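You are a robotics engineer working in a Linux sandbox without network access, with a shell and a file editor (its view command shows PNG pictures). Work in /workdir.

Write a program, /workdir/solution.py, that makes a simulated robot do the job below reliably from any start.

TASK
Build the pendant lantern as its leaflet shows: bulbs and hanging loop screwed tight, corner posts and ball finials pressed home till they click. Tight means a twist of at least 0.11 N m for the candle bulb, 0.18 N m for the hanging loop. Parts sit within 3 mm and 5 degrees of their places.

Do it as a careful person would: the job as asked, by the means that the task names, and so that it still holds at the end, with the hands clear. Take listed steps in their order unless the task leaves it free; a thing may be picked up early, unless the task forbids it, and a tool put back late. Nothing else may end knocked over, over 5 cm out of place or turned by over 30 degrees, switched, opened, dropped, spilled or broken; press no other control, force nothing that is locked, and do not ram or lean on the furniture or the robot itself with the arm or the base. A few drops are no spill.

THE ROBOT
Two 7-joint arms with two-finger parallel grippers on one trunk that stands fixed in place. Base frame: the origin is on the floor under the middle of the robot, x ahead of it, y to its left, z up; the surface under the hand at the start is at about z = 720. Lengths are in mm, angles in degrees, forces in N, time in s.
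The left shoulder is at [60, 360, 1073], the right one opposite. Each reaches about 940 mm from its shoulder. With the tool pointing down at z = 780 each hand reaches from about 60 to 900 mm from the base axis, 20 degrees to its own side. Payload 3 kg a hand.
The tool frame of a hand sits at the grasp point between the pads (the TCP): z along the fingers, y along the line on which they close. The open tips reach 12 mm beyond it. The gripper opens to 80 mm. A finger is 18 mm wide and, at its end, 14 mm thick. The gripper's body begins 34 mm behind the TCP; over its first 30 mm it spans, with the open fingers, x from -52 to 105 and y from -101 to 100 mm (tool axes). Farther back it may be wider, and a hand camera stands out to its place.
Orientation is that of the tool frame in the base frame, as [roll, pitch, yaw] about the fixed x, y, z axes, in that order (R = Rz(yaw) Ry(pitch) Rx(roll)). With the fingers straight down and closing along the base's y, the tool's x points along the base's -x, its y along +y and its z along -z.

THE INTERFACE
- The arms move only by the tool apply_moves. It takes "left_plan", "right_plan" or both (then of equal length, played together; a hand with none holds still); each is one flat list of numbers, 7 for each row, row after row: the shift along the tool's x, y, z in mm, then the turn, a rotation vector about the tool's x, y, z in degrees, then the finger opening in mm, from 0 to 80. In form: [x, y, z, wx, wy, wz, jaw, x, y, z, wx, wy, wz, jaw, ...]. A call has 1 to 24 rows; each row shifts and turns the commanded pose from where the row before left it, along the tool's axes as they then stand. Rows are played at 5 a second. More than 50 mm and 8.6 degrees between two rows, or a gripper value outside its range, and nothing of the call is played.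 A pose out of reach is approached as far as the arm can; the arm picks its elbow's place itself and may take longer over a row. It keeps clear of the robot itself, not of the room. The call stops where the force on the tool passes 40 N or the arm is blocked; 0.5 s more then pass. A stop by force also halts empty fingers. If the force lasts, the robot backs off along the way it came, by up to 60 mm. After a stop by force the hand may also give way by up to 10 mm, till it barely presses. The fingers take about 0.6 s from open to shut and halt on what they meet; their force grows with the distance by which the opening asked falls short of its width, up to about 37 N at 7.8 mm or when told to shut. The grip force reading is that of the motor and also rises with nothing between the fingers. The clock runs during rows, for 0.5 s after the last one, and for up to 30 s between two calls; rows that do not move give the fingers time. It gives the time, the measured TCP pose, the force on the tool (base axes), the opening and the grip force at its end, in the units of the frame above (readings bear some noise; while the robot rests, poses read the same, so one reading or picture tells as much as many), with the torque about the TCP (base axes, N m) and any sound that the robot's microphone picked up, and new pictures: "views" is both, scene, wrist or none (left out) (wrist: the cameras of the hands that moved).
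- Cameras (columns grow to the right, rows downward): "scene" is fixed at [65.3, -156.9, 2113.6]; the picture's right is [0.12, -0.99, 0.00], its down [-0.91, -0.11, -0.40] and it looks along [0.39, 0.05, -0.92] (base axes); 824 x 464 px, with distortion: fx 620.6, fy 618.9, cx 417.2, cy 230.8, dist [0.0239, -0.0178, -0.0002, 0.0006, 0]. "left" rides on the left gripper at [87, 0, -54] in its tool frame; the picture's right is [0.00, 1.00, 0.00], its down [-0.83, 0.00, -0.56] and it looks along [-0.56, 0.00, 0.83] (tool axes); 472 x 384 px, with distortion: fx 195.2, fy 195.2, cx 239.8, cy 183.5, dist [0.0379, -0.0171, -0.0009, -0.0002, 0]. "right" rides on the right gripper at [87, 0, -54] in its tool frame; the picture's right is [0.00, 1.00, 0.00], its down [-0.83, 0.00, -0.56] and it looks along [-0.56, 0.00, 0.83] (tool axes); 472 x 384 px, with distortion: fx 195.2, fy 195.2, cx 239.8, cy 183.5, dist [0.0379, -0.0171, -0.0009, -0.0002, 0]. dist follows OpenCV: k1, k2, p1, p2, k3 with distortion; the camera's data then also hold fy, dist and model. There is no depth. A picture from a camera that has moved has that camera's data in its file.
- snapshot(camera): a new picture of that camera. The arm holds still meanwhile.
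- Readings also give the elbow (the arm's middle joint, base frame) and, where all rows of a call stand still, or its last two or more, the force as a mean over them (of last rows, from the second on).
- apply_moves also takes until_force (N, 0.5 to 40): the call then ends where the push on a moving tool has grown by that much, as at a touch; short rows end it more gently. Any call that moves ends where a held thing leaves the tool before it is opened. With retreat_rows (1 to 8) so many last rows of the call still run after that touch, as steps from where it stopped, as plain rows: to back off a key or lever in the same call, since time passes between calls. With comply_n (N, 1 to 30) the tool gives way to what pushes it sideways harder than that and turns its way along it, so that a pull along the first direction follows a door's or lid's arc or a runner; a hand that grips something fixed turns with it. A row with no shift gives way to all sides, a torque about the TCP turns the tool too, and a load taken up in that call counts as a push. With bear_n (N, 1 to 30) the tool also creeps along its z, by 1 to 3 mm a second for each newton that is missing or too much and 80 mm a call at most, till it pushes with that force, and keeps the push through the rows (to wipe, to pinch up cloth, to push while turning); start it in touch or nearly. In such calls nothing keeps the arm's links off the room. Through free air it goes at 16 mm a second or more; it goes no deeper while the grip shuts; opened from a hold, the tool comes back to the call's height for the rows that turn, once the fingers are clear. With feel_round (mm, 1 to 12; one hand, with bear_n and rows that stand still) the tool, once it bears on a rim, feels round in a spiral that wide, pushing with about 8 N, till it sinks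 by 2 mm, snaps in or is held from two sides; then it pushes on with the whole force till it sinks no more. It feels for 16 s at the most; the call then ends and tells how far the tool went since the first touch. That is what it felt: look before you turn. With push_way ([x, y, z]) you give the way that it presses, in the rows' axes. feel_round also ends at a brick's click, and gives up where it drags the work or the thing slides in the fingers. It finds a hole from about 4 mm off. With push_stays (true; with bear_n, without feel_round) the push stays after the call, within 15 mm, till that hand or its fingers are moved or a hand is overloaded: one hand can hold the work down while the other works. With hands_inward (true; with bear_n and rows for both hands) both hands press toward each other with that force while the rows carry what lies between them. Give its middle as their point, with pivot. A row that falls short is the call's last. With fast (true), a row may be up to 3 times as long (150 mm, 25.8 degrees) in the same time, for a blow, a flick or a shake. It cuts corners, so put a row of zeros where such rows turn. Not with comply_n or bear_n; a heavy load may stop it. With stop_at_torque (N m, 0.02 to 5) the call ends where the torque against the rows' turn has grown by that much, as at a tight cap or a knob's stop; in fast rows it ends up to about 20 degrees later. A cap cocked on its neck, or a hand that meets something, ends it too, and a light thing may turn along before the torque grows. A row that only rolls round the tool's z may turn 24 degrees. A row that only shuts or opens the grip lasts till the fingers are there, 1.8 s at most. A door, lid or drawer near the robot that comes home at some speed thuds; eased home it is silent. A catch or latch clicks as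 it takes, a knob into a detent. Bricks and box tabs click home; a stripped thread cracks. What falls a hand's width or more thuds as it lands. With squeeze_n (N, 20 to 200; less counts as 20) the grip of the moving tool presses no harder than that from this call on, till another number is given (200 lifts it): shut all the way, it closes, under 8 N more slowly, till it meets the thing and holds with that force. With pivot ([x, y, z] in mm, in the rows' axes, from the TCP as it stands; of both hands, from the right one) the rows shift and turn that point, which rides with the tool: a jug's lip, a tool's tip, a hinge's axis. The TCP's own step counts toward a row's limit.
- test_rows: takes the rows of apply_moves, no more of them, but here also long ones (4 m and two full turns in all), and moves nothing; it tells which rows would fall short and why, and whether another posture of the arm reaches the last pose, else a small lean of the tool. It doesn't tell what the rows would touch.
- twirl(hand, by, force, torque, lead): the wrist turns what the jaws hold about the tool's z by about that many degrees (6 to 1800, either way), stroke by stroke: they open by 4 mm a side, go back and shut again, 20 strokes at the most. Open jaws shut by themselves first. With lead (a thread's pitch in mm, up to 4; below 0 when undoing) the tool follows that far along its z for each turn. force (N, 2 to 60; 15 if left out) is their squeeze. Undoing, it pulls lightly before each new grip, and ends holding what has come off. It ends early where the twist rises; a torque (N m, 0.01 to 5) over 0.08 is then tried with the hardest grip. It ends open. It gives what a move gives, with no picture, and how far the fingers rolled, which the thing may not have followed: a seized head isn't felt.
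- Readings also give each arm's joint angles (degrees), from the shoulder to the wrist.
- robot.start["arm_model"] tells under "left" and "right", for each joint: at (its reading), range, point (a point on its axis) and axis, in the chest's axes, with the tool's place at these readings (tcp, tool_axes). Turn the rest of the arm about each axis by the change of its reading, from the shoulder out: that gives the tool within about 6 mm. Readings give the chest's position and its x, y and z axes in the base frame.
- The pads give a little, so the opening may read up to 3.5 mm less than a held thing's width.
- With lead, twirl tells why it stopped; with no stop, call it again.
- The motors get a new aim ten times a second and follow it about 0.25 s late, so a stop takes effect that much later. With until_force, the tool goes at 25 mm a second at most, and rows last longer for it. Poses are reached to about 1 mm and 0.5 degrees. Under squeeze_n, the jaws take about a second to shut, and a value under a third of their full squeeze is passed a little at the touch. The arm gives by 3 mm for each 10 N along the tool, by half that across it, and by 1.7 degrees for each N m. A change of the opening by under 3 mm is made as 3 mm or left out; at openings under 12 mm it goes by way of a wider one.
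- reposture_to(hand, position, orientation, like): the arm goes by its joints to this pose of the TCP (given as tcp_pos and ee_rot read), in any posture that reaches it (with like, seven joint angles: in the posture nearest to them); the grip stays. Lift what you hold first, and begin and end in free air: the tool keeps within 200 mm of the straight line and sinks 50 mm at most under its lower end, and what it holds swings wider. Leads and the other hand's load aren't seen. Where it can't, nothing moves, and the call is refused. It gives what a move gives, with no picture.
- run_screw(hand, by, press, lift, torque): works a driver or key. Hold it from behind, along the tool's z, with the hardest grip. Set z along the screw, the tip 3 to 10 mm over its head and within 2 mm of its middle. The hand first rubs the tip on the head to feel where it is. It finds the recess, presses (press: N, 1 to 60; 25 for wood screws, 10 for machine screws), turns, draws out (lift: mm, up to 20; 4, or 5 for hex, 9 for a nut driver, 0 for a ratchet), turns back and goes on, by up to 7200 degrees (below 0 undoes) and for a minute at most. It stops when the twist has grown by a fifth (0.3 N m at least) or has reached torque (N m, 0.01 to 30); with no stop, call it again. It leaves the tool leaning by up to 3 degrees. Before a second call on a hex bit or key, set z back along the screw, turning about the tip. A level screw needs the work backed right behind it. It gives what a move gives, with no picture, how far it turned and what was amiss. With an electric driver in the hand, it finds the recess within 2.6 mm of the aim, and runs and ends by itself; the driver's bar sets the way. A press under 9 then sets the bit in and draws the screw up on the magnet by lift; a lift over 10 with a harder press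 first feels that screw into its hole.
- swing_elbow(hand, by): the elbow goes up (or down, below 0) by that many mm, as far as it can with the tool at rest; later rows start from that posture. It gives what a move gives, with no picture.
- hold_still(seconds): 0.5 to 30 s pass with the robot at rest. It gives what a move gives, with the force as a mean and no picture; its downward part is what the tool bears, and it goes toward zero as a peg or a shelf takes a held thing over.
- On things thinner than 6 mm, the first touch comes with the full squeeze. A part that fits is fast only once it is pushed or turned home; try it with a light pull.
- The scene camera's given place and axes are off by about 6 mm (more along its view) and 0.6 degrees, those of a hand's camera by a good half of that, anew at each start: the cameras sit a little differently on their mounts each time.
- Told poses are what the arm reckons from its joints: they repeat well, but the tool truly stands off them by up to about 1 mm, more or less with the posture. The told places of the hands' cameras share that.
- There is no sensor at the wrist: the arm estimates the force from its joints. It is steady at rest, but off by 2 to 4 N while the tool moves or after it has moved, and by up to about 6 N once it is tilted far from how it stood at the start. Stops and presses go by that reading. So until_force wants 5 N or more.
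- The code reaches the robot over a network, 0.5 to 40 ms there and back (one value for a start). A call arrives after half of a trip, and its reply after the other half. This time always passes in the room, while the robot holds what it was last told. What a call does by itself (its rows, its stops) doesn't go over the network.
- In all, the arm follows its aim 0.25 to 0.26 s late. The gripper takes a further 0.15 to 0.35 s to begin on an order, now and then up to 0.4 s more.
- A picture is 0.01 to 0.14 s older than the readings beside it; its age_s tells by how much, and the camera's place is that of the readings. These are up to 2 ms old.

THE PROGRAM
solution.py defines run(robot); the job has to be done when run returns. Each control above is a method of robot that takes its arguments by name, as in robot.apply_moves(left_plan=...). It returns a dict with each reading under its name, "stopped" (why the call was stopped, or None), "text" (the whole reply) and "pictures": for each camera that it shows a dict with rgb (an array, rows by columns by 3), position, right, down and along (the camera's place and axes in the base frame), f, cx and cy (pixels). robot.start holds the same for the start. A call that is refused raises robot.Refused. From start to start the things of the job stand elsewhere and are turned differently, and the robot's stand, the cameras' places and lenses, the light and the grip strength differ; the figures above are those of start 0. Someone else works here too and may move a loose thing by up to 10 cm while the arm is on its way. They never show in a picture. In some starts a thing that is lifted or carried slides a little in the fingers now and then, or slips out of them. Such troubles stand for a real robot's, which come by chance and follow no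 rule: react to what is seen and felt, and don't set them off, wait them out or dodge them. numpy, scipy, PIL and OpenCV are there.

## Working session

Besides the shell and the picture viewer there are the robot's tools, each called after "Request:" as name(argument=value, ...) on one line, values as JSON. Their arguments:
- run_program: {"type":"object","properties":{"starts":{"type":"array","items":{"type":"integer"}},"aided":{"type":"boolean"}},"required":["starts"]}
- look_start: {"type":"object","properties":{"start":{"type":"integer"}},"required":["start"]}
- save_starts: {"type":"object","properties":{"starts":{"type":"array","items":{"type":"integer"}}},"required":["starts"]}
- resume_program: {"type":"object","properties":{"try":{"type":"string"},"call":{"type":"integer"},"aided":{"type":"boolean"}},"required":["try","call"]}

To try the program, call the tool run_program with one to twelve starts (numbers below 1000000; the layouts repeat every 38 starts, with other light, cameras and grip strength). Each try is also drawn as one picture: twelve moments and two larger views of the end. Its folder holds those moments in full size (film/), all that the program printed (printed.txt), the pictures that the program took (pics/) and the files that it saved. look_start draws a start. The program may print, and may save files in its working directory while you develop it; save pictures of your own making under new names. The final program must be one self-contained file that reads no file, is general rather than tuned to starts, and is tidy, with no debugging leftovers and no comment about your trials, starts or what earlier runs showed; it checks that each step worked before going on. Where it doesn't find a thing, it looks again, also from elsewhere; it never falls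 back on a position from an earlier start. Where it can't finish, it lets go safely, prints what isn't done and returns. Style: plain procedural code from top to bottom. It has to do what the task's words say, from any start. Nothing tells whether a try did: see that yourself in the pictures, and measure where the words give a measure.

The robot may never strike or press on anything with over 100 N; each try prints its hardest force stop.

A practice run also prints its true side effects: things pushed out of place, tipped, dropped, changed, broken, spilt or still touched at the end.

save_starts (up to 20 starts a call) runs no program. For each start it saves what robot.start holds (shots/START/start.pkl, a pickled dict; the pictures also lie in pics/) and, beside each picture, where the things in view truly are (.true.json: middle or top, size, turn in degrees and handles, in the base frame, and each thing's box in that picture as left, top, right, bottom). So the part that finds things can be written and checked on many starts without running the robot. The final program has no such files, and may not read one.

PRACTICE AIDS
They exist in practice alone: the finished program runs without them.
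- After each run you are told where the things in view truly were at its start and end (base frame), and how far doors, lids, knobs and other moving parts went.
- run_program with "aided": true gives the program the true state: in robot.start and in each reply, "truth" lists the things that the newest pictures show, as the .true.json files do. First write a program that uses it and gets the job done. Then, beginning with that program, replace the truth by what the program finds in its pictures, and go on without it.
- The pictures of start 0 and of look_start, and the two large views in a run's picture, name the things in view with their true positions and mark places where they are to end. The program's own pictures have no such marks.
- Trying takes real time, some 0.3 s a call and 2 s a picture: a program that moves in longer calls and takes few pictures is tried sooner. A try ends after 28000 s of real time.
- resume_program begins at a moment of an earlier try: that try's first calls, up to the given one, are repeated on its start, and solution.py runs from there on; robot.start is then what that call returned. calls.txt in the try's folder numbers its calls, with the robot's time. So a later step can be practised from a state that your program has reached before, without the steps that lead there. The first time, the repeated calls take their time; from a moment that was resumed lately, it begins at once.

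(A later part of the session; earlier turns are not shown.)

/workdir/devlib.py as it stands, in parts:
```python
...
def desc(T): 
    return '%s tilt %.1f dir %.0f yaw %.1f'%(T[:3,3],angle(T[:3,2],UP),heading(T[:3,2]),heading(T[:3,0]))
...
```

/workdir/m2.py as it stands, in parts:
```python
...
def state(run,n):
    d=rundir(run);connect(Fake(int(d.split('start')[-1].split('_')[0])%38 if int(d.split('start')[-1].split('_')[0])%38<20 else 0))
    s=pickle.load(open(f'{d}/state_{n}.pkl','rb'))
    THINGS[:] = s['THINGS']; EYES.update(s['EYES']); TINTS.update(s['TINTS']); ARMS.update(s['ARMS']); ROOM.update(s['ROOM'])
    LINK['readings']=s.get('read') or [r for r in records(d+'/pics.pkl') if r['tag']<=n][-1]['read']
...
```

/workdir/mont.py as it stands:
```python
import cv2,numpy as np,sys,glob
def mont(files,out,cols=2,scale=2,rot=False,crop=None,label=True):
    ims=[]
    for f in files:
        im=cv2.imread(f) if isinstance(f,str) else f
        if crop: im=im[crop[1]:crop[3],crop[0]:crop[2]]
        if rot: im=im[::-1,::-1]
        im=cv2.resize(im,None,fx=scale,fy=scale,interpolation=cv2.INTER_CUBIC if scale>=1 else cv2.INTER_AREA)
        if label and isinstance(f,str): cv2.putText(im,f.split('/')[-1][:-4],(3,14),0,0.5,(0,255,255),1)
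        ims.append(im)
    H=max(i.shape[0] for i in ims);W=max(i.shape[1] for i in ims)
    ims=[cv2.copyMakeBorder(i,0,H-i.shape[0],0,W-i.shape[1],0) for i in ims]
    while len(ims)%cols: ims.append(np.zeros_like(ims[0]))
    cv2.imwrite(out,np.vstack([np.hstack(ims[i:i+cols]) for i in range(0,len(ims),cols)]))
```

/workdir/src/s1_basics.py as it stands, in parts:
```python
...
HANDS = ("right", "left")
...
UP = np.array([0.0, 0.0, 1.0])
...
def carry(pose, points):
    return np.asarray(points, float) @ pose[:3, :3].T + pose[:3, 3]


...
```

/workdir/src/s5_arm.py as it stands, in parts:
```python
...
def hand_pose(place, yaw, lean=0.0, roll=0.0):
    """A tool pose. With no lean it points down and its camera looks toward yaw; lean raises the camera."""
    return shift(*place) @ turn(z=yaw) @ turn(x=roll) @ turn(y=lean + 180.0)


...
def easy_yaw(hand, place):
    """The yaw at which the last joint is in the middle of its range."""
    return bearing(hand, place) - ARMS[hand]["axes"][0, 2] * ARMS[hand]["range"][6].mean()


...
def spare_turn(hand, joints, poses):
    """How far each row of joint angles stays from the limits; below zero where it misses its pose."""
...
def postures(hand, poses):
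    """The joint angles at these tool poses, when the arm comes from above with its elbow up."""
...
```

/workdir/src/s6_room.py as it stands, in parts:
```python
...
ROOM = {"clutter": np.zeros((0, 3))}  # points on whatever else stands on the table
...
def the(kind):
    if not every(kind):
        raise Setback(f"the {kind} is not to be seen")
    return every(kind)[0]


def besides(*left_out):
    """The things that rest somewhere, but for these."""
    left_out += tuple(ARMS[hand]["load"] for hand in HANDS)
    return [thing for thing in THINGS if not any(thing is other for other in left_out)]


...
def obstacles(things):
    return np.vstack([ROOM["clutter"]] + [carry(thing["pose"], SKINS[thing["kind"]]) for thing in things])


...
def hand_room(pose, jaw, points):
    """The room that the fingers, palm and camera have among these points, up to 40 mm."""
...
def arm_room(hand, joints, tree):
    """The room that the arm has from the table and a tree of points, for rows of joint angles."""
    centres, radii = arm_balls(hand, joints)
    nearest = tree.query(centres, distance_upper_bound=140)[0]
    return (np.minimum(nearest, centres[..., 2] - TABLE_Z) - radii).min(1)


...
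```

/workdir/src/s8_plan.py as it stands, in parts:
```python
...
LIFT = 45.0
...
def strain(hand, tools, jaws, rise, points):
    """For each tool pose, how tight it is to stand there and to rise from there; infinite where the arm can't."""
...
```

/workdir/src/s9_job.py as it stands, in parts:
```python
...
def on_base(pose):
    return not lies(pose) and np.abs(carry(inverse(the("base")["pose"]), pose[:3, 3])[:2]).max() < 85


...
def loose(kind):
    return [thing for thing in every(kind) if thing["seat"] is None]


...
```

```bash
cd /workdir && cat devhook.py m2.py devlib.py sheet.py; ls runs | tail -30
```

```text
# ---- development logging
import pickle, time, traceback
np.set_printoptions(precision=1, suppress=True, linewidth=250)
LOG = []
NCALL = [0]
TRACE = open('trace.txt', 'w')
def desc(T):
    return '%s tilt %.1f dir %.0f yaw %.1f' % (T[:3, 3], angle(T[:3, 2], UP), heading(T[:3, 2]), heading(T[:3, 0]))
def note(*a):
    print(*a, file=TRACE, flush=True)
_command = command
def command(name, **a):
    h = a.get('hand') or ('left' if 'left_plan' in a else 'right')
    NCALL[0] += 1
    try:
        r = _command(name, **a)
    except Setback as e:
        note('#%d REFUSED' % NCALL[0], e); raise
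    opts = {k: v for k, v in a.items() if not k.endswith('_plan') and k not in ('hand', 'position', 'orientation', 'like')}
    extra = {k: v for k, v in r.items() if not k.startswith(('left_', 'right_', 'chest', 'left joints', 'right joints')) and k not in ('text', 'time', 'truth', 'pictures', 'stopped') and not k.startswith('stopped')}
    note('#%d t%.0f %s %s' % (NCALL[0], r['time'], h[0], name if name != 'apply_moves' else len(a[h + '_plan']) // 7), opts or '', reading(h, 'tcp_pos'), hand_angles(h, tool_pose(h)), 'F', reading(h, 'force'), 'w', r[h + '_grip_width'], r[h + '_finger_force'], 'q', reading(h, 'joint angles').round().astype(int), r['stopped'] or '', extra or '')
    return r
def look(hand):
    settle(hand)
    NCALL[0] += 1
    r = LINK["robot"].snapshot(camera=hand)
    picture = r["pictures"][hand]
    rec = dict(picture, hand=hand, tag=NCALL[0], read={k: v for k, v in LINK['readings'].items() if k not in ('pictures', 'text', 'truth')}, eyes=dict(EYES), tints=dict(TINTS), things=[dict(t) for t in THINGS], truth=r.get('truth'), load={h: next((i for i, t in enumerate(THINGS) if t is ARMS[h]['load']), None) for h in HANDS}, who=[f.name for f in traceback.extract_stack()[-4:-1]])
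    with open('pics.pkl', 'ab') as f: pickle.dump(rec, f)
    note('#%d look %d' % (NCALL[0], len(LOG)), rec['who']); LOG.append(r.get('truth'))
    return make_view(picture, hand, tool_pose(hand), float(reading(hand, "grip_width")))
def true_near(name, p):
    ts = [t for t in (LOG[-1] or []) if name in t['name']]
    if ts:
        t = min(ts, key=lambda t: np.linalg.norm(np.array(t['centre']) - p)); return t['centre'], t['tilt'], t['yaw']
def checkpoint(name=''):
    pickle.dump(dict(THINGS=THINGS, TINTS=TINTS, EYES=EYES, ARMS=ARMS, ROOM=ROOM, n=NCALL[0], read={k: v for k, v in LINK['readings'].items() if k not in ('pictures', 'text', 'truth')}), open('state_%d.pkl' % NCALL[0], 'wb'))
    note('CHECKPOINT', NCALL[0], name)
def restore(robot):
    import base64, zlib
    s = pickle.loads(zlib.decompress(base64.b64decode(STATE)))
    THINGS[:] = s['THINGS']; EYES.update(s['EYES']); TINTS.update(s['TINTS']); ARMS.update(s['ARMS']); ROOM.update(s['ROOM']); NCALL[0] = s['n']
    LINK.update(robot=robot, readings=robot.start)
    if 'right_tcp_pos' not in robot.start:
        LINK['readings'] = robot.hold_still(seconds=0.5); NCALL[0] += 1

TN = {'base': 'lantern base', 'roof': 'lantern roof'}
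_fit = fit
def fit(form, pose, views, *a, **k):
    p, ag = _fit(form, pose, views, *a, **k)
    who = [f.name for f in traceback.extract_stack()[-6:-1]]
    if 'locate' not in who:
        kind = next((n for n, f in SHAPES.items() if f is form), '?')
        m = carry(p, form['middle']); t = true_near(TN.get(kind, kind), m)
        tr = 'ERR %s tilt %.1f/%.1f' % (m - t[0], angle(p[:3, 2], UP), t[1]) if t and np.linalg.norm(m - t[0]) < 30 else ''
        note('   fit', kind, [w for w in who if w not in ('<genexpr>', 'fit_resting')][-1], 'moved', m - carry(pose, form['middle']), turn_between(pose, p), 'agree %.2f' % ag, tr)
    return p, ag
import os,glob;os.environ["OPENBLAS_NUM_THREADS"]="1"
for f in sorted(glob.glob('/workdir/src/s*.py'))+['/workdir/devlib.py']: exec(compile(open(f).read(),f,'exec'))
class Fake:
    Refused=KeyError
    def __init__(s,n): s.start=pickle.load(open(f'/workdir/shots/{n}/start.pkl','rb'))
def truth(s):
    import json
    d={}
    for f in glob.glob(f'/workdir/shots/{s}/pics/*.true.json'):
        for t in json.load(open(f))['things']: d[(t['name'],tuple(t['centre']))]=t
    return list(d.values())
def state(run,n):
    d=rundir(run);connect(Fake(int(d.split('start')[-1].split('_')[0])%38 if int(d.split('start')[-1].split('_')[0])%38<20 else 0))
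    s=pickle.load(open(f'{d}/state_{n}.pkl','rb'))
    THINGS[:] = s['THINGS']; EYES.update(s['EYES']); TINTS.update(s['TINTS']); ARMS.update(s['ARMS']); ROOM.update(s['ROOM'])
    LINK['readings']=s.get('read') or [r for r in records(d+'/pics.pkl') if r['tag']<=n][-1]['read']
def rundir(run): return glob.glob('/workdir/runs/%03d_*'%run)[0] if isinstance(run,int) else '/workdir/runs/'+run
import pickle,time
from mont import mont
np.set_printoptions(precision=2,suppress=True,linewidth=200)
def told(r,h):
    T=shift(*r[h+'_tcp_pos']);T[:3,:3]=Rotation.from_euler('xyz',r[h+'_ee_rot'],degrees=True).as_matrix();return T
def load(path,usecam=False):
    V=[]
    for c in records(path):
        h=c['hand'];T=told(c['read'],h)
        if usecam:
            C=shift(*c['position']);C[:3,:3]=Rotation.from_matrix(np.column_stack([c['right'],c['down'],c['along']])).as_matrix()
            N=shift(86.6,0,-54.4);s,k=0.5622,0.8270;N[:3,:3]=Rotation.from_matrix(np.column_stack([[0,1,0],[-k,0,-s],[-s,0,k]])).as_matrix()
            T=C@inverse(N)
        v=make_view(c,h,T,c['read'][h+'_grip_width']);v['rgb']=c['rgb'];v['tag']=c['tag'];v['rec']=c;V.append(v)
    return V
def overlay(view,items,size=560,pad=12,others=(),gamma=.7,full=False):
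    pts=[]
    for form,pose in items:
        rows=edge_points(view,form,pose,list(others))
        if len(rows)<1: continue
        px,w,g=across_edges(view,carry(pose,rows[:,:3]),rows[:,3:6]@pose[:3,:3].T)
        gap,cl=find_edges(view,px,w,rows[:,6],rows[:,7],2)
        pts+=[(p,(0,255,0) if (abs(a)<.8 and c>.2) else (0,0,255) if c>.2 else (255,128,0)) for p,a,c in zip(px,gap,cl)]
    if pts and not full:
        A=np.array([p for p,_ in pts]);c=(A.min(0)+A.max(0))/2;r=(A.max(0)-A.min(0)).max()/2+pad
    else: c=np.array([236,192.]);r=236
    s=size/2/r;M=np.array([[s,0,size/2-c[0]*s],[0,s,size/2-c[1]*s]])
    im=cv2.warpAffine(((view['rgb'][:,:,::-1]/255.)**gamma*255).astype(np.uint8),M,(size,size),flags=cv2.INTER_CUBIC)
    for p,col in pts: cv2.circle(im,tuple(np.round((p*s+M[:,2])*4).astype(int).tolist()),4,col,-1,cv2.LINE_AA,2)
    return im
def desc(T): 
    return '%s tilt %.1f dir %.0f yaw %.1f'%(T[:3,3],angle(T[:3,2],UP),heading(T[:3,2]),heading(T[:3,0]))
def fit_dims(maker,params,free,poses,groups,leeway,eye=False,reaches=(6,6,4,4,3,2,2,1.5,1.5,1.5),prior=5):
    """poses: list of poses; groups: list of view lists; joint Gauss-Newton incl. shape params"""
    params=dict(params);poses=list(poses);n=len(free);m=len(poses)
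    sig=np.hstack([np.full(n,prior),np.tile(leeway,m),[4,4,4,1,1,1] if eye else np.zeros(6)]);K=1/np.maximum(sig,1e-4)**2
    from scipy.spatial import cKDTree
    for span in reaches:
        form=maker(**params);forms=[maker(**{**params,k:params[k]+.002}) for k in free]
        J=[];G=[];C=[]
        for j,(pose,views) in enumerate(zip(poses,groups)):
            for v in views:
                rows=edge_points(v,form,pose,[])
                if len(rows)<4: continue
                P=carry(pose,rows[:,:3]);N=rows[:,3:6]@pose[:3,:3].T;E=camera(v)
                px,w,g=across_edges(v,P,N);gap,cl=find_edges(v,px,w,rows[:,6],rows[:,7],span)
                A=np.zeros((len(P),len(sig)))
                for i,f2 in enumerate(forms):
                    r2=edge_points(v,f2,pose,[]);d,ix=cKDTree(r2[:,:6]).query(rows[:,:6])
                    A[:,i]=np.where(d<.02,((r2[ix,:3]-rows[:,:3])*rows[:,3:6]).sum(1)/.002*g,0)
                pull=N*g[:,None]
                A[:,n+6*j:n+6*j+6]=np.hstack([pull,np.radians(np.cross(P-pose[:3,3],pull))])
                A[:,-6:]=np.hstack([-pull@E[:3,:3],-np.radians(np.cross(P-E[:3,3],pull))@E[:3,:3]])
                J.append(A);G.append(gap);C.append(cl)
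        J=np.vstack(J);G=np.hstack(G);C=np.hstack(C);st=np.zeros(len(sig))
        for sc in(span,span/2,span/3):
            W=2*C/(1+((G-J@st)/sc)**2)**2;H=(J.T*W)@J+np.diag(K);st=np.linalg.solve(H,J.T@(W*G))
        for i,k in enumerate(free): params[k]+=st[i]
        for j in range(m): poses[j]=nudged(poses[j],st[n+6*j:n+6*j+6],poses[j][:3,3].copy())
        if eye: h=groups[0][0]['hand'];EYES[h]=EYES[h]@shift(*st[-6:-3])@turn(*st[-3:])
    res=(G-J@st)[C>.2];sd=np.sqrt(np.diag(np.linalg.inv(H)))
    print('med|res| %.3f agree %.2f'%(np.median(abs(res)),np.mean((abs(G-J@st)<.8)&(C>.2))),{k:'%.2f±%.2f'%(params[k],s) for k,s in zip(free,sd)})
    for p in poses: print('   ',desc(p))
    return params,poses

def records(path):
    out=[]
    with open(path,'rb') as f:
        while True:
            try: x=pickle.load(f)
            except EOFError: return out
            out+= x if isinstance(x,list) else [x]
def one(c):
    h=c['hand'];EYES.update(c.get('eyes',{}));TINTS.update(c.get('tints',{}));v=make_view(c,h,told(c['read'],h),c['read'][h+'_grip_width']);v['rgb']=c['rgb'];v['rec']=c;return v
def scene(c):
    THINGS[:]=c['things']
    for h in HANDS: ARMS[h]['load']=None if c['load'][h] is None else THINGS[c['load'][h]]
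    return one(c)
import sys,glob,pickle,cv2,numpy as np
from mont import mont
def records(path):
    out=[]
    with open(path,'rb') as f:
        while True:
            try: out.append(pickle.load(f))
            except EOFError: return out
if __name__=='__main__':
    d=glob.glob('/workdir/runs/%03d_*'%int(sys.argv[1]))[0]
    R=records(d+'/pics.pkl');sel=eval(sys.argv[2]);cols=int(sys.argv[3]);sc=float(sys.argv[4])
    ims=[]
    for i in sel:
        if i>=len(R): continue
        im=np.ascontiguousarray(R[i]['rgb'][:,:,::-1]);cv2.putText(im,'%d #%d %s %s'%(i,R[i]['tag'],R[i]['hand'][0],R[i]['who'][-1]),(3,378),0,0.55,(0,0,255),2);ims.append(im)
    mont(ims,'/workdir/v/a.png',cols=cols,scale=sc);print(len(R))
006_start13
007_start13
008_start13
009_start13
010_start13
011_start13
012_start13
013_start13
014_start13
015_start13
016_start13
017_start13
018_start13
019_start13
020_start13
021_start13
022_start2
023_start0
023_start1
023_start10
023_start3
023_start4
023_start5
023_start6
023_start7
023_start8
023_start9
024_start6
025_start6
026_start6
```

```bash
cd /workdir && grep -h 'stroke\|felt\|turned\|SEAT' runs/026_start6/trace.txt | sed 's/  */ /g' | cut -c1-150 | head -70; cat exp13.py | head -120
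```

```text
 stroke 99 [ -6. -17. 16.] [ 0.5 2.2 -0.1] 
 stroke 75 [-24. -13. 32.] [3.9 2.8 1.2] 
 stroke 63 [-11. -14. 15.] [3.8 2.8 0. ] 
 turned 60 felt 0.15 zero 0.13
 stroke 99 [-34. -13. 32.] [0. 1.5 0.1] 
 felt 0.34
 stroke 75 [ 12. -16. 26.] [3.8 2.8 0.5] 
 stroke 63 [ -1. -15. 11.] [4.1 2.5 0.7] 
 turned 120 felt 0.12 zero 0.11
 stroke 99 [-7. -5. 18.] [-0.7 -0.7 1.1] 
 stroke 75 [-2. 4. 5.] [ 0.2 -0.8 0.8] 
 stroke 63 [-20. 2. 31.] [-0.2 0.9 1.2] 
 felt 0.30
 turned 180 felt 0.29 zero 0.30
 stroke 99 [ -8. -24. 6.] [-2.2 0.2 1.3] 
 stroke 75 [-18. 13. 18.] [ 0. -1.3 1.5] 
 stroke 63 [0. 9. 3.] [ 0.4 -0.5 1.1] 
 turned 240 felt 0.03 zero 0.06
 stroke 99 [ 8. -18. 24.] [-1.1 0.3 1.3] 
 felt 0.28
 stroke 75 [ 3. -7. 31.] [-1.1 -0.4 1.5] 
 felt 0.30
 turned 288 felt 0.30 zero 0.25
 stroke 99 [ 7. -13. 16.] [-0.3 -0.8 0.9] 
 stroke 75 [-24. -37. 8.] [-1.4 0.9 1.6] 
 stroke 63 [-15. -31. 19.] [ 1.9 -0.3 1.6] 
 turned 348 felt 0.20 zero 0.12
 stroke 99 [ 6. -22. 15.] [-1.7 0. 0.3] 
 stroke 75 [-15. -16. -3.] [-0.8 0.4 0.1] 
 stroke 65 [-18. -27. 12.] [-1.1 -0.3 0.6] stopped in row 4 (right hand): the torque grew by the amount asked; the commanded pose is now the measured 
 felt 0.11
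 turned 406 felt 0.12 zero 0.13
 stroke 99 [-21. -14. 13.] [-0.8 -0.8 0.4] 
 stroke 75 [-22. -32. 11.] [-1.1 -0.7 0.3] 
 stroke 63 [-23. -8. 19.] [-0.7 -0.6 0.6] 
 turned 466 felt 0.24 zero 0.06
 SEAT bulb [ 0.1 -0.1 5. ] 0.95
EYES.update({h:np.array(v) for h,v in {'right': [[-0.00331, -0.821754, -0.569832, 85.052218], [0.999993, -0.003671, -0.000515, 2.808465], [-0.001669, -0.56983, 0.821761, -54.748056], [0.0, 0.0, 0.0, 1.0]], 'left': [[0.004399, -0.822808, -0.568302, 83.021465], [0.99999, 0.003784, 0.002262, -0.733943], [0.000289, -0.568307, 0.822817, -50.039266], [0.0, 0.0, 0.0, 1.0]]}.items()})

def lying(p,d,t): return shift(*p)@turn(z=d)@turn(y=t)
def add(k,T): THINGS.append({'kind':k,'pose':T}); return THINGS[-1]
base=add('base',shift(533.64,-154,719.6)@turn(z=87.2))
cups=[add('cup',shift(x,y,719.6)) for x,y in((545.4,-322.9),(747,-279),(894,-219))]
sleeves=[add('sleeve',shift(x,y,719.6)) for x,y in((433,-314),(403,-160.5),(701.3,-183.7))]
bulb=add('bulb',lying((466.43,-452.74,740.61),-132,97))
loop=add('loop',lying((580,-535.25,734.8),-72,103.6)@turn(z=90))
collar=add('collar',shift(713.75,-121.9,719.6))
roof=add('roof',shift(639.67,89.65,720)@turn(z=-62.7))
fins=[add('finial',lying((445.55,87.69,728),168,88)),add('finial',lying((457.93,29.12,728),24,88))]
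posts=[add('post',shift(546.9+55.9*i,274.9+2.85*i,728)@turn(z=3)) for i in range(4)]
add('rack',shift(630.7,279.1,720)@turn(z=2.9));add('block',shift(579,-423.6,720)@turn(z=-1))
def pick(h,thing,G,width,lee=(2,2,.5,0,0,0),lift=40,squeeze=200):
    ARMS[h]['jaw']=min(80,width+20)
    travel(h,shift(*(50*unit(UP-G[:3,2])))@G)
    v=look(h);old=thing['pose']
    thing['pose'],a=fit(SHAPES[thing['kind']],old,[v],lee,posed(besides(thing)))
    note('PICK',thing['kind'],desc(old),'->',desc(thing['pose']),a)
    G=shift(*(carry(thing['pose']@inverse(old),G[:3,3])-G[:3,3])*(1,1,0))@G
    move(h,shift(z=25)@G);move(h,G,8);settle(h)
    at=tool_pose(h);w=set_jaws(h,0,squeeze)
    thing['grip']=inverse(at)@thing['pose'];ARMS[h]['load']=thing
    c=carry(thing['grip'],(0,0,carry(inverse(thing['pose']),G[:3,3])[2]));thing['grip']=shift(y=-c[1])@thing['grip']
    move(h,shift(z=lift)@G,8)
def hover(h,thing,seat,up,yaw=None,ref=None):
    if yaw is not None:
        y0=hand_angles(h,base['pose']@seat@inverse(thing['grip']))[0];seat=seat@turn(z=yaw-y0)
    travel(h,shift(z=up)@base['pose']@seat@inverse(thing['grip']))
    v=look(h)
    old=base['pose']
    base['pose'],a=fit(SHAPES['base'],old,[v],(2,2,1,.05,.05,1),posed(besides(base))+[(SHAPES[thing['kind']],v['tool']@thing['grip'])])
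    for t in THINGS:
        if 'seat' in t: t['pose']=base['pose']@t['seat']
    P,b=fit(SHAPES[thing['kind']],v['tool']@thing['grip'],[v],(.7,.4,.7,1,1,1),posed(besides()),axes=v['tool'][:3,:3])
    g=inverse(v['tool'])@P
    note('HOVER base',desc(base['pose']),a,'held moved',(g[:3,3]-thing['grip'][:3,3]),turn_between(thing['grip'],g),b,'mid',carry(P,SHAPES[thing['kind']]['middle']),'true',true_near(thing['kind'],P[:3,3]))
    thing['grip']=g
    return seat,base['pose']@seat@inverse(g)
def release(h,thing,seat,width,up=50):
    set_jaws(h,width+14);ARMS[h]['load']=None;thing['seat']=seat;thing['pose']=base['pose']@seat
    move(h,shift(z=up)@ARMS[h]['aim'],10);v=look(h)
    P,b=fit(SHAPES[thing['kind']],thing['pose'],[v],(.5,.5,4,1,1,1),posed(besides(thing)),reach=10)
    note('DONE',thing['kind'],desc(inverse(base['pose'])@P),b,'true',true_near(thing['kind'],P[:3,3]),true_near('base',P[:3,3]))
def down(h,T,z0,z1,force=8,speed=2,**kw):
    move(h,shift(z=z0)@T,5);settle(h)
    s=play(h,line(ARMS[h]['aim'],shift(z=z1)@T,speed),until_force=force,**kw)
    note('DOWN off',tool_pose(h)[:3,3]-T[:3,3])
def txt(): 
    t=LINK['readings']['text']
    note('   TEXT',' | '.join(l for l in t.split('\n') if not l.startswith(('left_','right_','chest','time','truth')))[:600])
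def truths(name): note('TRUTH',[(t['centre'],t['tilt'],t['yaw']) for t in (LOG[-1] or []) if name in t['name']])
def probe(h,thing,seat,offs,depth=8,up=4):
    out=[]
    for dx,dy,*a in offs:
        base=the('base')
        T=shift(dx,dy)@base['pose']@seat@turn(z=a[0] if a else 0)@inverse(thing['grip'])
        move(h,shift(z=up+6)@T,5);move(h,shift(z=up)@T,5);settle(h)
        foot=(tool_pose(h)@thing['grip'])[:3,3]-(base['pose']@seat)[:3,3]
        s=play(h,line(ARMS[h]['aim'],shift(z=-depth)@T,1.5),until_force=6)
        end=(tool_pose(h)@thing['grip'])[:3,3]-(base['pose']@seat)[:3,3]
        F=reading(h,'force')
        move(h,shift(z=up+6-end[2])@ARMS[h]['aim'],5)
        v=look(h)
        base['pose'],a_=fit(SHAPES['base'],base['pose'],[v],(2,2,.01,.01,.01,1),posed(besides(base))+[(SHAPES[thing['kind']],v['tool']@thing['grip'])])
        note('PROBE',dx,dy,a,foot,'end',end,bool(s),F,'base',desc(base['pose']),true_near(thing['kind'],T[:3,3]))
def relink():
    global base,posts,fins,roof,loop,collar
    base=the('base');posts=[t for t in THINGS if t['kind']=='post'];fins=[t for t in THINGS if t['kind']=='finial'];roof=the('roof');loop=the('loop');collar=the('collar')
def press(h,force=28):
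    s=play(h,line(ARMS[h]['aim'],shift(z=-34)@ARMS[h]['aim'],1.5),until_force=force)
PARK={'left':hand_pose((450,470,1080),0),'right':hand_pose((400,-570,1080),0)}
def best_yaw(h,thing,seat,want):
    ys=np.arange(-180,180,15);y0=hand_angles(h,base['pose']@seat@inverse(thing['grip']))[0]
    Ts=[base['pose']@seat@turn(z=y-y0)@inverse(thing['grip']) for y in ys];pts=obstacles(besides())
    ok=within_reach(h,Ts,pts)&within_reach(h,[shift(z=30)@T for T in Ts],pts);room=np.array([hand_room(shift(z=-10)@T,34,pts) for T in Ts])
    note('YAWS',[(int(y),int(r)) for y,r in zip(ys[ok],room[ok])])
    return min(ys[ok&(room>1)],key=lambda y:abs(wrap(y-want)))
```

```bash
cd /workdir && for r in 016 017 018 019 020 021; do echo == $r; ls runs/${r}_start13; grep -c . runs/${r}_start13/trace.txt; grep -i 'twirl' runs/${r}_start13/trace.txt | sed 's/ q \[[^]]*\]//; s/  */ /g' | cut -c1-330 | head -8; done
```

```text
== 016
calls.txt
film
film.png
pics
pics.pkl
printed.txt
solution.py
trace.txt
10
== 017
calls.txt
film
film.png
pics
pics.pkl
printed.txt
solution.py
state_12.pkl
state_19.pkl
state_29.pkl
trace.txt
40
== 018
calls.txt
film
film.png
pics
pics.pkl
printed.txt
solution.py
state_30.pkl
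trace.txt
21
== 019
calls.txt
film
film.png
pics
pics.pkl
printed.txt
solution.py
state_40.pkl
state_45.pkl
state_57.pkl
trace.txt
82
#58 t85 r twirl {'by': 180, 'force': 15, 'lead': 1.25, 'torque': 0.25} [639. 88.4 823.6] [90.1 0.1 -0.2] F [-1. 0.3 0.8] w 55.1 0.2 {'fingers rolled': 180.0, 'strokes': 3}
#61 t104 r twirl {'by': 180, 'force': 15, 'lead': 1.25, 'torque': 0.25} [639.2 87.4 822.8] [89.8 0.2 -0.1] F [-0.9 -0.1 0.7] w 55.1 0.0 {'fingers rolled': 180.0, 'strokes': 3}
#64 t124 r twirl {'by': 180, 'force': 15, 'lead': 1.25, 'torque': 0.25} [638.8 87.4 822. ] [89.8 0.3 -0.4] F [-0.6 0.3 0.3] w 55.1 0.0 {'fingers rolled': 180.0, 'strokes': 3}
#67 t144 r twirl {'by': 180, 'force': 15, 'lead': 1.25, 'torque': 0.25} [638.5 86.8 822.1] [89.9 0.2 -0.5] F [-0.2 0.9 1.1] w 55.1 0.2 {'fingers rolled': 180.0, 'strokes': 3}
#70 t163 r twirl {'by': 180, 'force': 15, 'lead': 1.25, 'torque': 0.25} [638.6 86.4 821.7] [89.8 0.1 -0.8] F [-1.5 0.3 1.6] w 55.1 0.0 {'fingers rolled': 180.0, 'strokes': 3}
#73 t182 r twirl {'by': 180, 'force': 15, 'lead': 1.25, 'torque': 0.25} [638.2 86.1 821.2] [89.9 0.4 -0.9] F [-0.7 0.3 0.9] w 55.2 0.0 {'fingers rolled': 180.0, 'strokes': 3}
#76 t202 r twirl {'by': 180, 'force': 15, 'lead': 1.25, 'torque': 0.25} [638.2 85. 820.5] [89.6 0.5 -1.3] F [-1.2 0.6 1.7] w 55.2 0.0 {'fingers rolled': 180.0, 'strokes': 3}
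#79 t221 r twirl {'by': 180, 'force': 15, 'lead': 1.25, 'torque': 0.25} [637.8 84.5 819.2] [89.4 0.6 -1.1] F [-0.3 0.3 0.8] w 55.1 0.0 {'fingers rolled': 180.0, 'strokes': 3}
== 020
calls.txt
film
film.png
pics
pics.pkl
printed.txt
solution.py
state_75.pkl
trace.txt
53
#73 t114 r twirl {'by': 360, 'force': 15, 'lead': 1.25, 'torque': 0.3} [639.3 88.2 832.6] [82.5 0. 0.1] F [-1.4 -0.1 0.9] w 33.5 0.1 it turns too hard, or the strokes slip, at about 0.14 N m {'fingers rolled': 73.0, 'strokes': 3}
== 021
calls.txt
film
film.png
pics
pics.pkl
printed.txt
solution.py
trace.txt
189
```

```bash
cd /workdir && sed -n '/^def run(robot)/,$p' runs/021_start13/solution.py | tail -50; grep -v '^#' runs/021_start13/trace.txt | sed 's/  */ /g' | cut -c1-200 | tail -60
```

```text
def run(robot):
    restore(robot);relink();h='right';thing=collar
    for mode in ('plain','comply','feel'):
      for dx,dy in [(0,0)]+[(d*a,d*b) for d in ((0.7,1.3) if mode!='feel' else (2,)) for a,b in((1,0),(-1,0),(0,1),(0,-1))]:
        v=look(h);roof['pose'],a=fit(SHAPES['roof'],roof['pose'],[v],(2,2,.01,0,0,1),[(SHAPES['collar'],v['tool']@thing['grip'])])
        P,b=fit(SHAPES['collar'],v['tool']@thing['grip'],[v],(.7,.4,.1,.2,.2,0),axes=v['tool'][:3,:3]);g=inverse(v['tool'])@P
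        mouth=carry(roof['pose'],(0,0,71))
        T=hand_pose((0,0,0),60);T=shift(*(mouth+(dx,dy,0)-(T@g)[:3,3]))@T
        move(h,shift(z=3)@T,3);settle(h)
        foot=(tool_pose(h)@g)[:3,3]-mouth
        if mode=='feel': s=play(h,[ARMS[h]['aim']]*3,bear_n=6,feel_round=4);txt()
        else: s=play(h,line(ARMS[h]['aim'],shift(z=-8)@T,1.2),until_force=6,**({'comply_n':2} if mode=='comply' else {}))
        end=(tool_pose(h)@g)[:3,3]-mouth
        note('PROBE',mode,dx,dy,foot,'end',end,bool(s),reading(h,'force'),hand_angles(h,tool_pose(h)),roof['pose'][:3,3])
        move(h,shift(z=14-end[2])@ARMS[h]['aim'],5);move(h,shift(z=9)@T,3)
PROBE plain 0 0 [0.1 0.3 3.1] end [ 0.4 -0.2 -8.5] False [-0.3 -0.5 0.1] [60.3 0. 0.2] [639.5 88.2 720. ]
PROBE plain 0.7 0.0 [ 1. -0. 2.8] end [ 0.7 0.2 -7.9] False [-1.2 0.7 -0.3] [59.8 0. 0.2] [639.1 88.1 720. ]
PROBE plain -0.7 0.0 [-0.4 0.3 3. ] end [-0.6 0.6 -8. ] False [-0.9 0.2 0.5] [59.8 0. 0.2] [639.4 88.1 720. ]
PROBE plain 0.0 0.7 [-0.2 0.4 3.2] end [ 0.4 0.9 -7.6] False [-0.8 0. 0.3] [59.8 0. 0.2] [638.8 88.1 720. ]
PROBE plain 0.0 -0.7 [ 0.7 -1.2 2.9] end [ 0.2 -0.5 -8.4] False [-0.1 0.1 1.4] [60.1 0.1 -0.2] [638.9 88.2 720. ]
PROBE plain 1.3 0.0 [1.4 0.5 3.1] end [ 1.4 0.2 -7.8] False [-0.4 0.1 0.8] [60.1 0.1 -0.2] [638.9 87.3 720. ]
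PROBE plain -1.3 0.0 [-1.2 0.3 3. ] end [-1.1 0.3 -7.7] False [-0.2 -0.1 0.9] [60.2 -0. 0.3] [639.4 87.5 720. ]
PROBE plain 0.0 1.3 [0.2 0.9 3.3] end [ 0.4 1.3 -8.2] False [-1. -0.8 1.1] [60.2 0.1 -0.2] [639.1 87.6 720. ]
PROBE plain 0.0 -1.3 [ 0.2 -1.4 2.8] end [ 0.1 -1.3 -7.9] False [-0.3 0.7 -0.1] [60.1 0.1 -0.2] [639. 87.6 720. ]
PROBE comply 0 0 [0. 0.6 2.9] end [ 0.1 0.1 -8.7] False [-0.4 -0.8 0.8] [60.7 -0. 0.3] [638.6 86.7 720. ]
PROBE comply 0.7 0.0 [0.7 0.4 2.7] end [ 0.5 0.2 -7.7] False [-0.5 -0.1 0.4] [60.4 0.2 0.9] [638.8 86.7 720. ]
PROBE comply -0.7 0.0 [-0.8 -0.1 3.2] end [-0.9 0.4 -8.3] False [0.7 0.5 0.8] [59.8 0.3 0.5] [638.9 86.6 720. ]
PROBE comply 0.0 0.7 [-0.1 0.7 3.1] end [-0.1 1. -8.2] False [-1.3 0.3 0.2] [60.4 -0.2 -0. ] [638.6 86.2 720. ]
PROBE comply 0.0 -0.7 [-0.2 -1. 2.9] end [-0.2 -0.5 -7.7] False [-0.3 -0.9 1.3] [59.5 -0.7 -0.6] [638.3 86.2 720. ]
PROBE comply 1.3 0.0 [ 1.1 -0. 2.9] end [ 0.9 -0. -7.4] False [-0.9 0.3 0.8] [60.5 -0.3 0. ] [638. 85.6 720. ]
PROBE comply -1.3 0.0 [-0.6 -0.2 3.1] end [-1.3 0.7 -8.1] False [-0.9 -0.1 0.9] [60. 0.1 0.1] [637.9 85.8 720. ]
PROBE comply 0.0 1.3 [0.4 1.2 2.9] end [ 0.2 1.1 -7.8] False [-0.2 -0.4 1. ] [60. -0.4 0. ] [637.2 85.5 720. ]
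PROBE comply 0.0 -1.3 [-0.5 -1.3 3.2] end [-0.6 -1.7 -7.7] False [-1.3 0.1 -0.5] [59.9 -0.1 0.4] [637.2 85.7 720. ]
 TEXT right joints allow a turn about the tool's z of: [160.0, -210.0] | the right tool went since the first touch: [-0.4, -0.8, -1.8]
PROBE feel 0 0 [ 0.6 -0.3 2.9] end [ 0.6 -0.8 -21.7] False [ 1.3 -0.5 4.9] [60.1 -0.2 -0.1] [636.2 84.3 720. ]
 TEXT right joints allow a turn about the tool's z of: [160.0, -210.0] | the right tool went since the first touch: [-2.5, 2.6, -20.0] | stopped in row 3 (right hand): it sank and bears again, or is h
PROBE feel 2 0 [ 2.6 -0.5 3.2] end [ 0.7 2.7 -21.4] True [-0.1 -0.6 1.4] [60.2 -0. -0.1] [635.7 82.8 720. ]
 TEXT right joints allow a turn about the tool's z of: [160.0, -210.0] | the right tool went since the first touch: [2.5, 0.2, -20.0] | stopped in row 3 (right hand): it sank and bears again, or is he
PROBE feel -2 0 [-1.8 0.6 3.1] end [ 1. 1.2 -21.7] True [-0.6 0.7 0.9] [59.7 -0. -0.1] [634. 82.3 720. ]
 TEXT right joints allow a turn about the tool's z of: [160.0, -210.0] | stops so far: 1, the hardest at 40 N | stopped in row 3 (right hand): the force on the tool passed its limit at 40 N (the readi
PROBE feel 0 2 [-0.6 2.2 2.8] end [-0.9 2.1 -1.5] True [-0.4 -0.1 1.7] [60.2 -0. -0.1] [633.3 80.5 720. ]
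 TEXT right joints allow a turn about the tool's z of: [160.0, -210.0] | stops so far: 2, the hardest at 40 N | stopped in row 3 (right hand): the force on the tool passed its limit at 40 N (the readi
PROBE feel 0 -2 [ 0.2 -1.9 3.4] end [ 0. -1.8 -1.6] True [-0.5 0.1 0.9] [59.7 -0. -0.1] [633.3 80.6 720. ]
```

```bash
cd /workdir && grep -h 'twirl' runs/0{08,09,10,11,12,13,14,15}_start13/trace.txt 2>/dev/null| sed 's/ q \[[^]]*\]//; s/  */ /g' | cut -c1-330 | head -20; grep -h 'TEXT' runs/0{08,09,10,11,12,13,14,15}_start13/trace.txt 2>/dev/null| grep -i 'roll\|twist' | cut -c1-400 | head
```

```text
#70 t175 r twirl {'by': 1400, 'force': 15, 'lead': 2.5, 'torque': 0.05} [ 550. -187.1 851.3] [ 1.3 -0.5 0. ] F [-0.6 0.9 0.7] w 47.5 0.0 {'fingers rolled': 571.0, 'strokes': 8}
#73 t197 r twirl {'by': 200, 'force': 15, 'lead': 2.5, 'torque': 0.1} [ 549.6 -186.9 849.8] [-19.1 -0.4 0.5] F [-0.5 -0.3 0.9] w 47.5 0.0 {'fingers rolled': 200.0, 'strokes': 3}
#76 t217 r twirl {'by': 200, 'force': 15, 'lead': 2.5, 'torque': 0.15} [ 549.9 -187.5 849.1] [-39.1 -0.2 0.6] F [-0.2 -0.4 1.4] w 47.5 0.1 {'fingers rolled': 200.0, 'strokes': 3}
#79 t250 r twirl {'by': 200, 'force': 15, 'lead': 2.5, 'torque': 0.2} [ 550.4 -187.3 849. ] [57.7 -1.1 0.1] F [-0.8 0.4 1. ] w 47.8 0.1 the twist at the wrist rose to the torque asked for {'fingers rolled': 86.0, 'strokes': 4}
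#82 t264 r twirl {'by': 200, 'force': 15, 'lead': 2.5, 'torque': 0.25} [ 550.6 -187.2 848.9] [49.7 -1.2 0.3] F [-0.9 -0.1 1.5] w 46.4 0.1 the twist at the wrist rose to the torque asked for {'fingers rolled': 2.0, 'strokes': 2}
#85 t277 r twirl {'by': 200, 'force': 15, 'lead': 2.5, 'torque': 0.3} [ 550.5 -187.1 848.8] [43.3 -1.3 0.3] F [-2. 0.3 1.7] w 46.7 0.0 the twist at the wrist rose to the torque asked for {'fingers rolled': 2.0, 'strokes': 2}
#88 t292 r twirl {'by': 200, 'force': 15, 'lead': 2.5, 'torque': 0.4} [ 550.9 -187.6 848.6] [12.7 -0.9 1.4] F [-0.6 -0.8 0.9] w 47.4 0.1 the twist at the wrist rose to the torque asked for {'fingers rolled': 23.0, 'strokes': 2}
#91 t328 r twirl {'by': 200, 'force': 15, 'lead': 2.5, 'torque': 0.5} [ 548.7 -187.4 848.9] [50.1 -1.5 0.3] F [-0.5 -0.4 1.1] w 47.3 0.1 the twist at the wrist rose to the torque asked for {'fingers rolled': 134.0, 'strokes': 5}
#94 t350 r twirl {'by': 200, 'force': 15, 'lead': 2.5, 'torque': 0.7} [ 548.2 -188.6 849.4] [30.7 -1.3 0.6] F [-1. 1.3 0.8] w 47.8 0.1 {'fingers rolled': 200.0, 'strokes': 3}
#97 t380 r twirl {'by': 200, 'force': 15, 'lead': 2.5, 'torque': 1.0} [ 547.5 -187.8 851.6] [42. -1. 0.5] F [0.7 0.4 2.4] w 47.3 0.1 it turns too hard, or the strokes slip, at about 0.69 N m {'fingers rolled': 159.0, 'strokes': 4}
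   TEXT right_mean force: [-0.71, 1.13, 0.86] | right_wrist_torque: [-0.05, 0.05, 0.14] | fingers rolled: 571.0 | strokes: 8
   TEXT right_mean force: [-0.24, 0.49, 0.69] | right_wrist_torque: [0.03, -0.04, 0.05] | fingers rolled: 200.0 | strokes: 3
   TEXT right_mean force: [-0.35, 0.01, 1.4] | right_wrist_torque: [-0.02, 0.14, -0.07] | fingers rolled: 200.0 | strokes: 3
   TEXT right_mean force: [-0.8, 0.68, 1.03] | right_wrist_torque: [0.11, 0.15, -0.07] | fingers rolled: 86.0 | strokes: 4 | stopped: the twist at the wrist rose to the torque asked for
   TEXT right_mean force: [-0.97, -0.01, 1.6] | right_wrist_torque: [0.0, -0.09, -0.07] | fingers rolled: 2.0 | strokes: 2 | stopped: the twist at the wrist rose to the torque asked for
   TEXT right_mean force: [-1.74, 0.18, 1.7] | right_wrist_torque: [-0.05, 0.15, 0.05] | fingers rolled: 2.0 | strokes: 2 | stopped: the twist at the wrist rose to the torque asked for
   TEXT right_mean force: [-0.72, -0.62, 0.9] | right_wrist_torque: [0.13, -0.03, 0.05] | fingers rolled: 23.0 | strokes: 2 | stopped: the twist at the wrist rose to the torque asked for
   TEXT right_mean force: [-0.48, -0.28, 1.05] | right_wrist_torque: [0.16, 0.13, 0.01] | fingers rolled: 134.0 | strokes: 5 | stopped: the twist at the wrist rose to the torque asked for
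   TEXT right_mean force: [-1.34, 1.69, 0.85] | right_wrist_torque: [0.01, 0.09, -0.02] | fingers rolled: 200.0 | strokes: 3
   TEXT right_mean force: [0.63, 0.5, 2.28] | right_wrist_torque: [-0.12, 0.3, 0.05] | fingers rolled: 159.0 | strokes: 4 | stopped: it turns too hard, or the strokes slip, at about 0.69 N m
```

```bash
cd /workdir && for r in 019 020; do echo == $r; awk '/^def run\(robot\)/{buf=""} {buf=buf"\n"$0} END{print buf}' runs/${r}_start13/solution.py | cut -c1-260; grep -v '^#' runs/${r}_start13/trace.txt | sed 's/  */ /g' | cut -c1-200 | tail -32; done
```

```text
== 019

def run(robot):
    restore(robot);relink();h='right'
    R=inverse(base['pose'])@roof['pose']
    seat=R@shift(z=71)
    seat,T=hover(h,loop,seat,50,yaw=90)
    command('swing_elbow',hand=h,by=300);txt();ARMS[h].update(aim=tool_pose(h),rests=0)
    v=look(h);roof['pose'],a=fit(SHAPES['roof'],roof['pose'],[v],(2,2,1,0,0,1),[(SHAPES['loop'],v['tool']@loop['grip'])]);note(desc(roof['pose']),a)
    seat=inverse(base['pose'])@roof['pose']@shift(z=71)
    seat,T=hover(h,loop,seat,10,yaw=90)
    checkpoint()
    down(h,T,3,-25,speed=1.5,force=6)
    look(h)
    checkpoint()
    loop['pose']=tool_pose(h)@loop['grip'];note(desc(loop['pose']))
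    set_jaws(h,50);look(h);ARMS[h]['load']=None
    move(h,ARMS[h]['aim']@shift(z=-55));v=look(h)
    G=hand_pose(carry(loop['pose'],(0,0,34)),heading(loop['pose'][:3,0])+90)
    if not within_reach(h,[G],np.zeros((0,3)))[0] or abs(hand_angles(h,G)[0]-80)>90: G=G@turn(z=180)
    travel(h,shift(z=45)@G);v=look(h)
    loop['pose'],a=fit(SHAPES['loop'],loop['pose'],[v],(1,1,2,2,2,5));note(desc(loop['pose']),a)
    G=hand_pose(carry(roof['pose'],(0,0,0))*(1,1,0)+(0,0,loop['pose'][2,3]+34),hand_angles(h,G)[0])
    move(h,G,8);look(h)
    checkpoint()
    for i in range(10):
        r=command('twirl',hand=h,by=180,force=15,lead=1.25,torque=0.25);txt()
        ARMS[h].update(aim=tool_pose(h),jaw=float(reading(h,'grip_width')))
        look(h);truths('roof')
        if r['stopped']: break
HOVER base [ 533.6 -154. 719.6] tilt 0.0 dir 0 yaw 87.2 0.0 held moved [0.2 0. 0.6] [ 0. -0. -0.] 0.7222222222222222 mid [639. 88.7 867.9] true None
 TEXT right hand out of reach, approached as far as the arm can: row 1
[639.2 88.6 719.9] tilt 0.0 dir 22 yaw -62.8 0.7345679012345679
HOVER base [ 533.6 -154. 719.6] tilt 0.0 dir 0 yaw 87.2 0.0 held moved [-0.1 0. 0.1] [-0. -0. 0.] 0.7222222222222222 mid [639. 88.9 825.1] true None
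CHECKPOINT 40 
DOWN off [ 0.3 -0.1 -0.9]
CHECKPOINT 45 
[639.5 88.6 790. ] tilt 0.2 dir -112 yaw 179.9
[639.5 88.2 790.1] tilt 0.5 dir -120 yaw 178.0 0.86
CHECKPOINT 57 
 TEXT fingers rolled: 180.0 | strokes: 3
TRUTH [([639.0, 88.0, 756.0], 0, -63.0)]
 TEXT fingers rolled: 180.0 | strokes: 3
TRUTH [([639.0, 88.0, 756.0], 0, -63.0)]
 TEXT fingers rolled: 180.0 | strokes: 3
TRUTH [([639.0, 88.0, 756.0], 0, -64.0)]
 TEXT fingers rolled: 180.0 | strokes: 3
TRUTH [([638.0, 87.0, 756.0], 0, -64.0)]
 TEXT fingers rolled: 180.0 | strokes: 3
TRUTH [([638.0, 87.0, 756.0], 0, -64.0)]
 TEXT fingers rolled: 180.0 | strokes: 3
TRUTH [([638.0, 86.0, 756.0], 0, -64.0)]
 TEXT fingers rolled: 180.0 | strokes: 3
TRUTH [([638.0, 86.0, 756.0], 0, -65.0)]
 TEXT fingers rolled: 180.0 | strokes: 3
TRUTH [([638.0, 86.0, 756.0], 0, -65.0)]
 TEXT fingers rolled: 41.0 | strokes: 1 | stopped: the grip shut on nothing
TRUTH [([638.0, 91.0, 756.0], 0, -63.0)]
== 020

def run(robot):
    restore(robot);relink();h='right'
    G=shift(z=9)@ARMS[h]['aim']@turn(z=-90)
    move(h,G,8)
    for t in (0.05,0.1,0.2):
        for sp in (2,8):
            play(h,line(ARMS[h]['aim'],G@turn(z=40*sp/2),sp),stop_at_torque=t);tq(h)
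            move(h,G,8)
    look(h)
    for by in (360,360,360,360,360,360):
        r=command('twirl',hand=h,by=by,force=15,lead=1.25,torque=0.3);txt()
        ARMS[h].update(aim=tool_pose(h),jaw=float(reading(h,'grip_width')))
        v=look(h);truths('roof')
        if r['stopped']: break
    checkpoint()
    set_jaws(h,0);tq(h)
    for k in range(8):
        play(h,[ARMS[h]['aim']@turn(z=1.5)]*3);tq(h)
    look(h);truths('roof')
    set_jaws(h,40);move(h,shift(z=20)@ARMS[h]['aim']);v=look(h)
    P,a=fit(SHAPES['loop'],shift(*roof['pose'][:3,3])@shift(z=64)@turn(z=hand_angles(h,v['tool'])[0]),[v],(3,3,3,.1,.1,15));note(desc(P),a)
 torque [-0.03, 0.23, 0.11]
 torque [0.07, 0.01, 0.0]
 torque [-0.23, 0.06, -0.05]
 torque [-0.17, 0.21, 0.04]
 torque [0.37, 0.4, 0.03]
 torque [-0.2, 0.04, 0.15]
 TEXT fingers rolled: 73.0 | strokes: 3 | stopped: it turns too hard, or the strokes slip, at about 0.14 N m
TRUTH [([639.0, 88.0, 756.0], 0, -62.0)]
CHECKPOINT 75 
 torque [0.12, 0.07, 0.11]
 torque [0.11, -0.09, 0.03]
 torque [0.22, 0.09, 0.11]
 torque [0.04, 0.02, 0.06]
 torque [0.15, 0.1, 0.19]
 torque [-0.01, 0.03, 0.19]
 torque [0.17, 0.11, 0.21]
 torque [0.12, 0.04, 0.16]
 torque [0.06, 0.18, 0.01]
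TRUTH [([639.0, 88.0, 756.0], 0, -62.0)]
[639.3 88.2 788.8] tilt 0.0 dir 153 yaw 72.5 0.8666666666666667
```

```bash
cd /workdir && cat > t.py <<'E'
exec(open('m2.py').read())
state(25,457)
t=next(t for t in loose('bulb') if on_base(t['pose']))
spot=carry(t['pose'],54*UP);print(spot,desc(the('base')['pose']))
pts=obstacles(besides(t))
for h in HANDS:
    yaws=easy_yaw(h,spot)+np.arange(-150,151,20)
    T=[hand_pose(spot-8*UP,y) for y in yaws]
    print(h,yaws.round());print(strain(h,T,[39]*len(T),LIFT,pts).round(1))
    print([round(hand_room(x,39,pts)) for x in T],[round(hand_room(x,39,ROOM['clutter'])) for x in T])
    J=postures(h,T);print(spare_turn(h,J,np.array(T)).round(),arm_room(h,J,cKDTree(pts)).round())
E
python3 t.py
```

```text
[671.94 -31.65 856.25] [675.04 -67.95 720.  ] tilt 0.0 dir 0 yaw 5.2
right [-77. -57. -37. -17.   3.  23.  43.  63.  83. 103. 123. 143. 163. 183. 203. 223.]
[4.1 3.6 inf inf 4.  inf inf 4.5 2.  1.9 3.1 inf inf 4.  inf inf]
[22, 8, 1, 1, 5, 1, 1, 5, 20, 22, 8, 1, 1, 5, 1, 1] [40, 40, 40, 40, 40, 40, 40, 40, 40, 40, 40, 40, 40, 40, 40, 40]
[14. 34. 54. 58. 58. 58. 58. 58. 58. 58. 58. 58. 58. 54. 34. 14.] [74. 74. 74. 74. 74. 74. 74. 74. 74. 74. 74. 74. 74. 74. 74. 74.]
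left [-228. -208. -188. -168. -148. -128. -108.  -88.  -68.  -48.  -28.   -8.   12.   32.   52.   72.]
[ inf  inf  inf 14.8  inf  inf  2.6  2.   2.3  inf  inf  inf 14.8  inf  inf  4.6]
[1, 1, 1, 1, 1, 1, 12, 25, 16, 1, 1, 1, 1, 1, 1, 12] [40, 40, 40, 40, 40, 40, 40, 40, 40, 40, 40, 40, 40, 40, 40, 40]
[14. 34. 48. 48. 48. 48. 48. 48. 48. 48. 48. 48. 48. 48. 34. 14.] [74. 74. 74. 74. 74. 74. 74. 74. 74. 74. 74. 74. 74. 74. 74. 74.]
```

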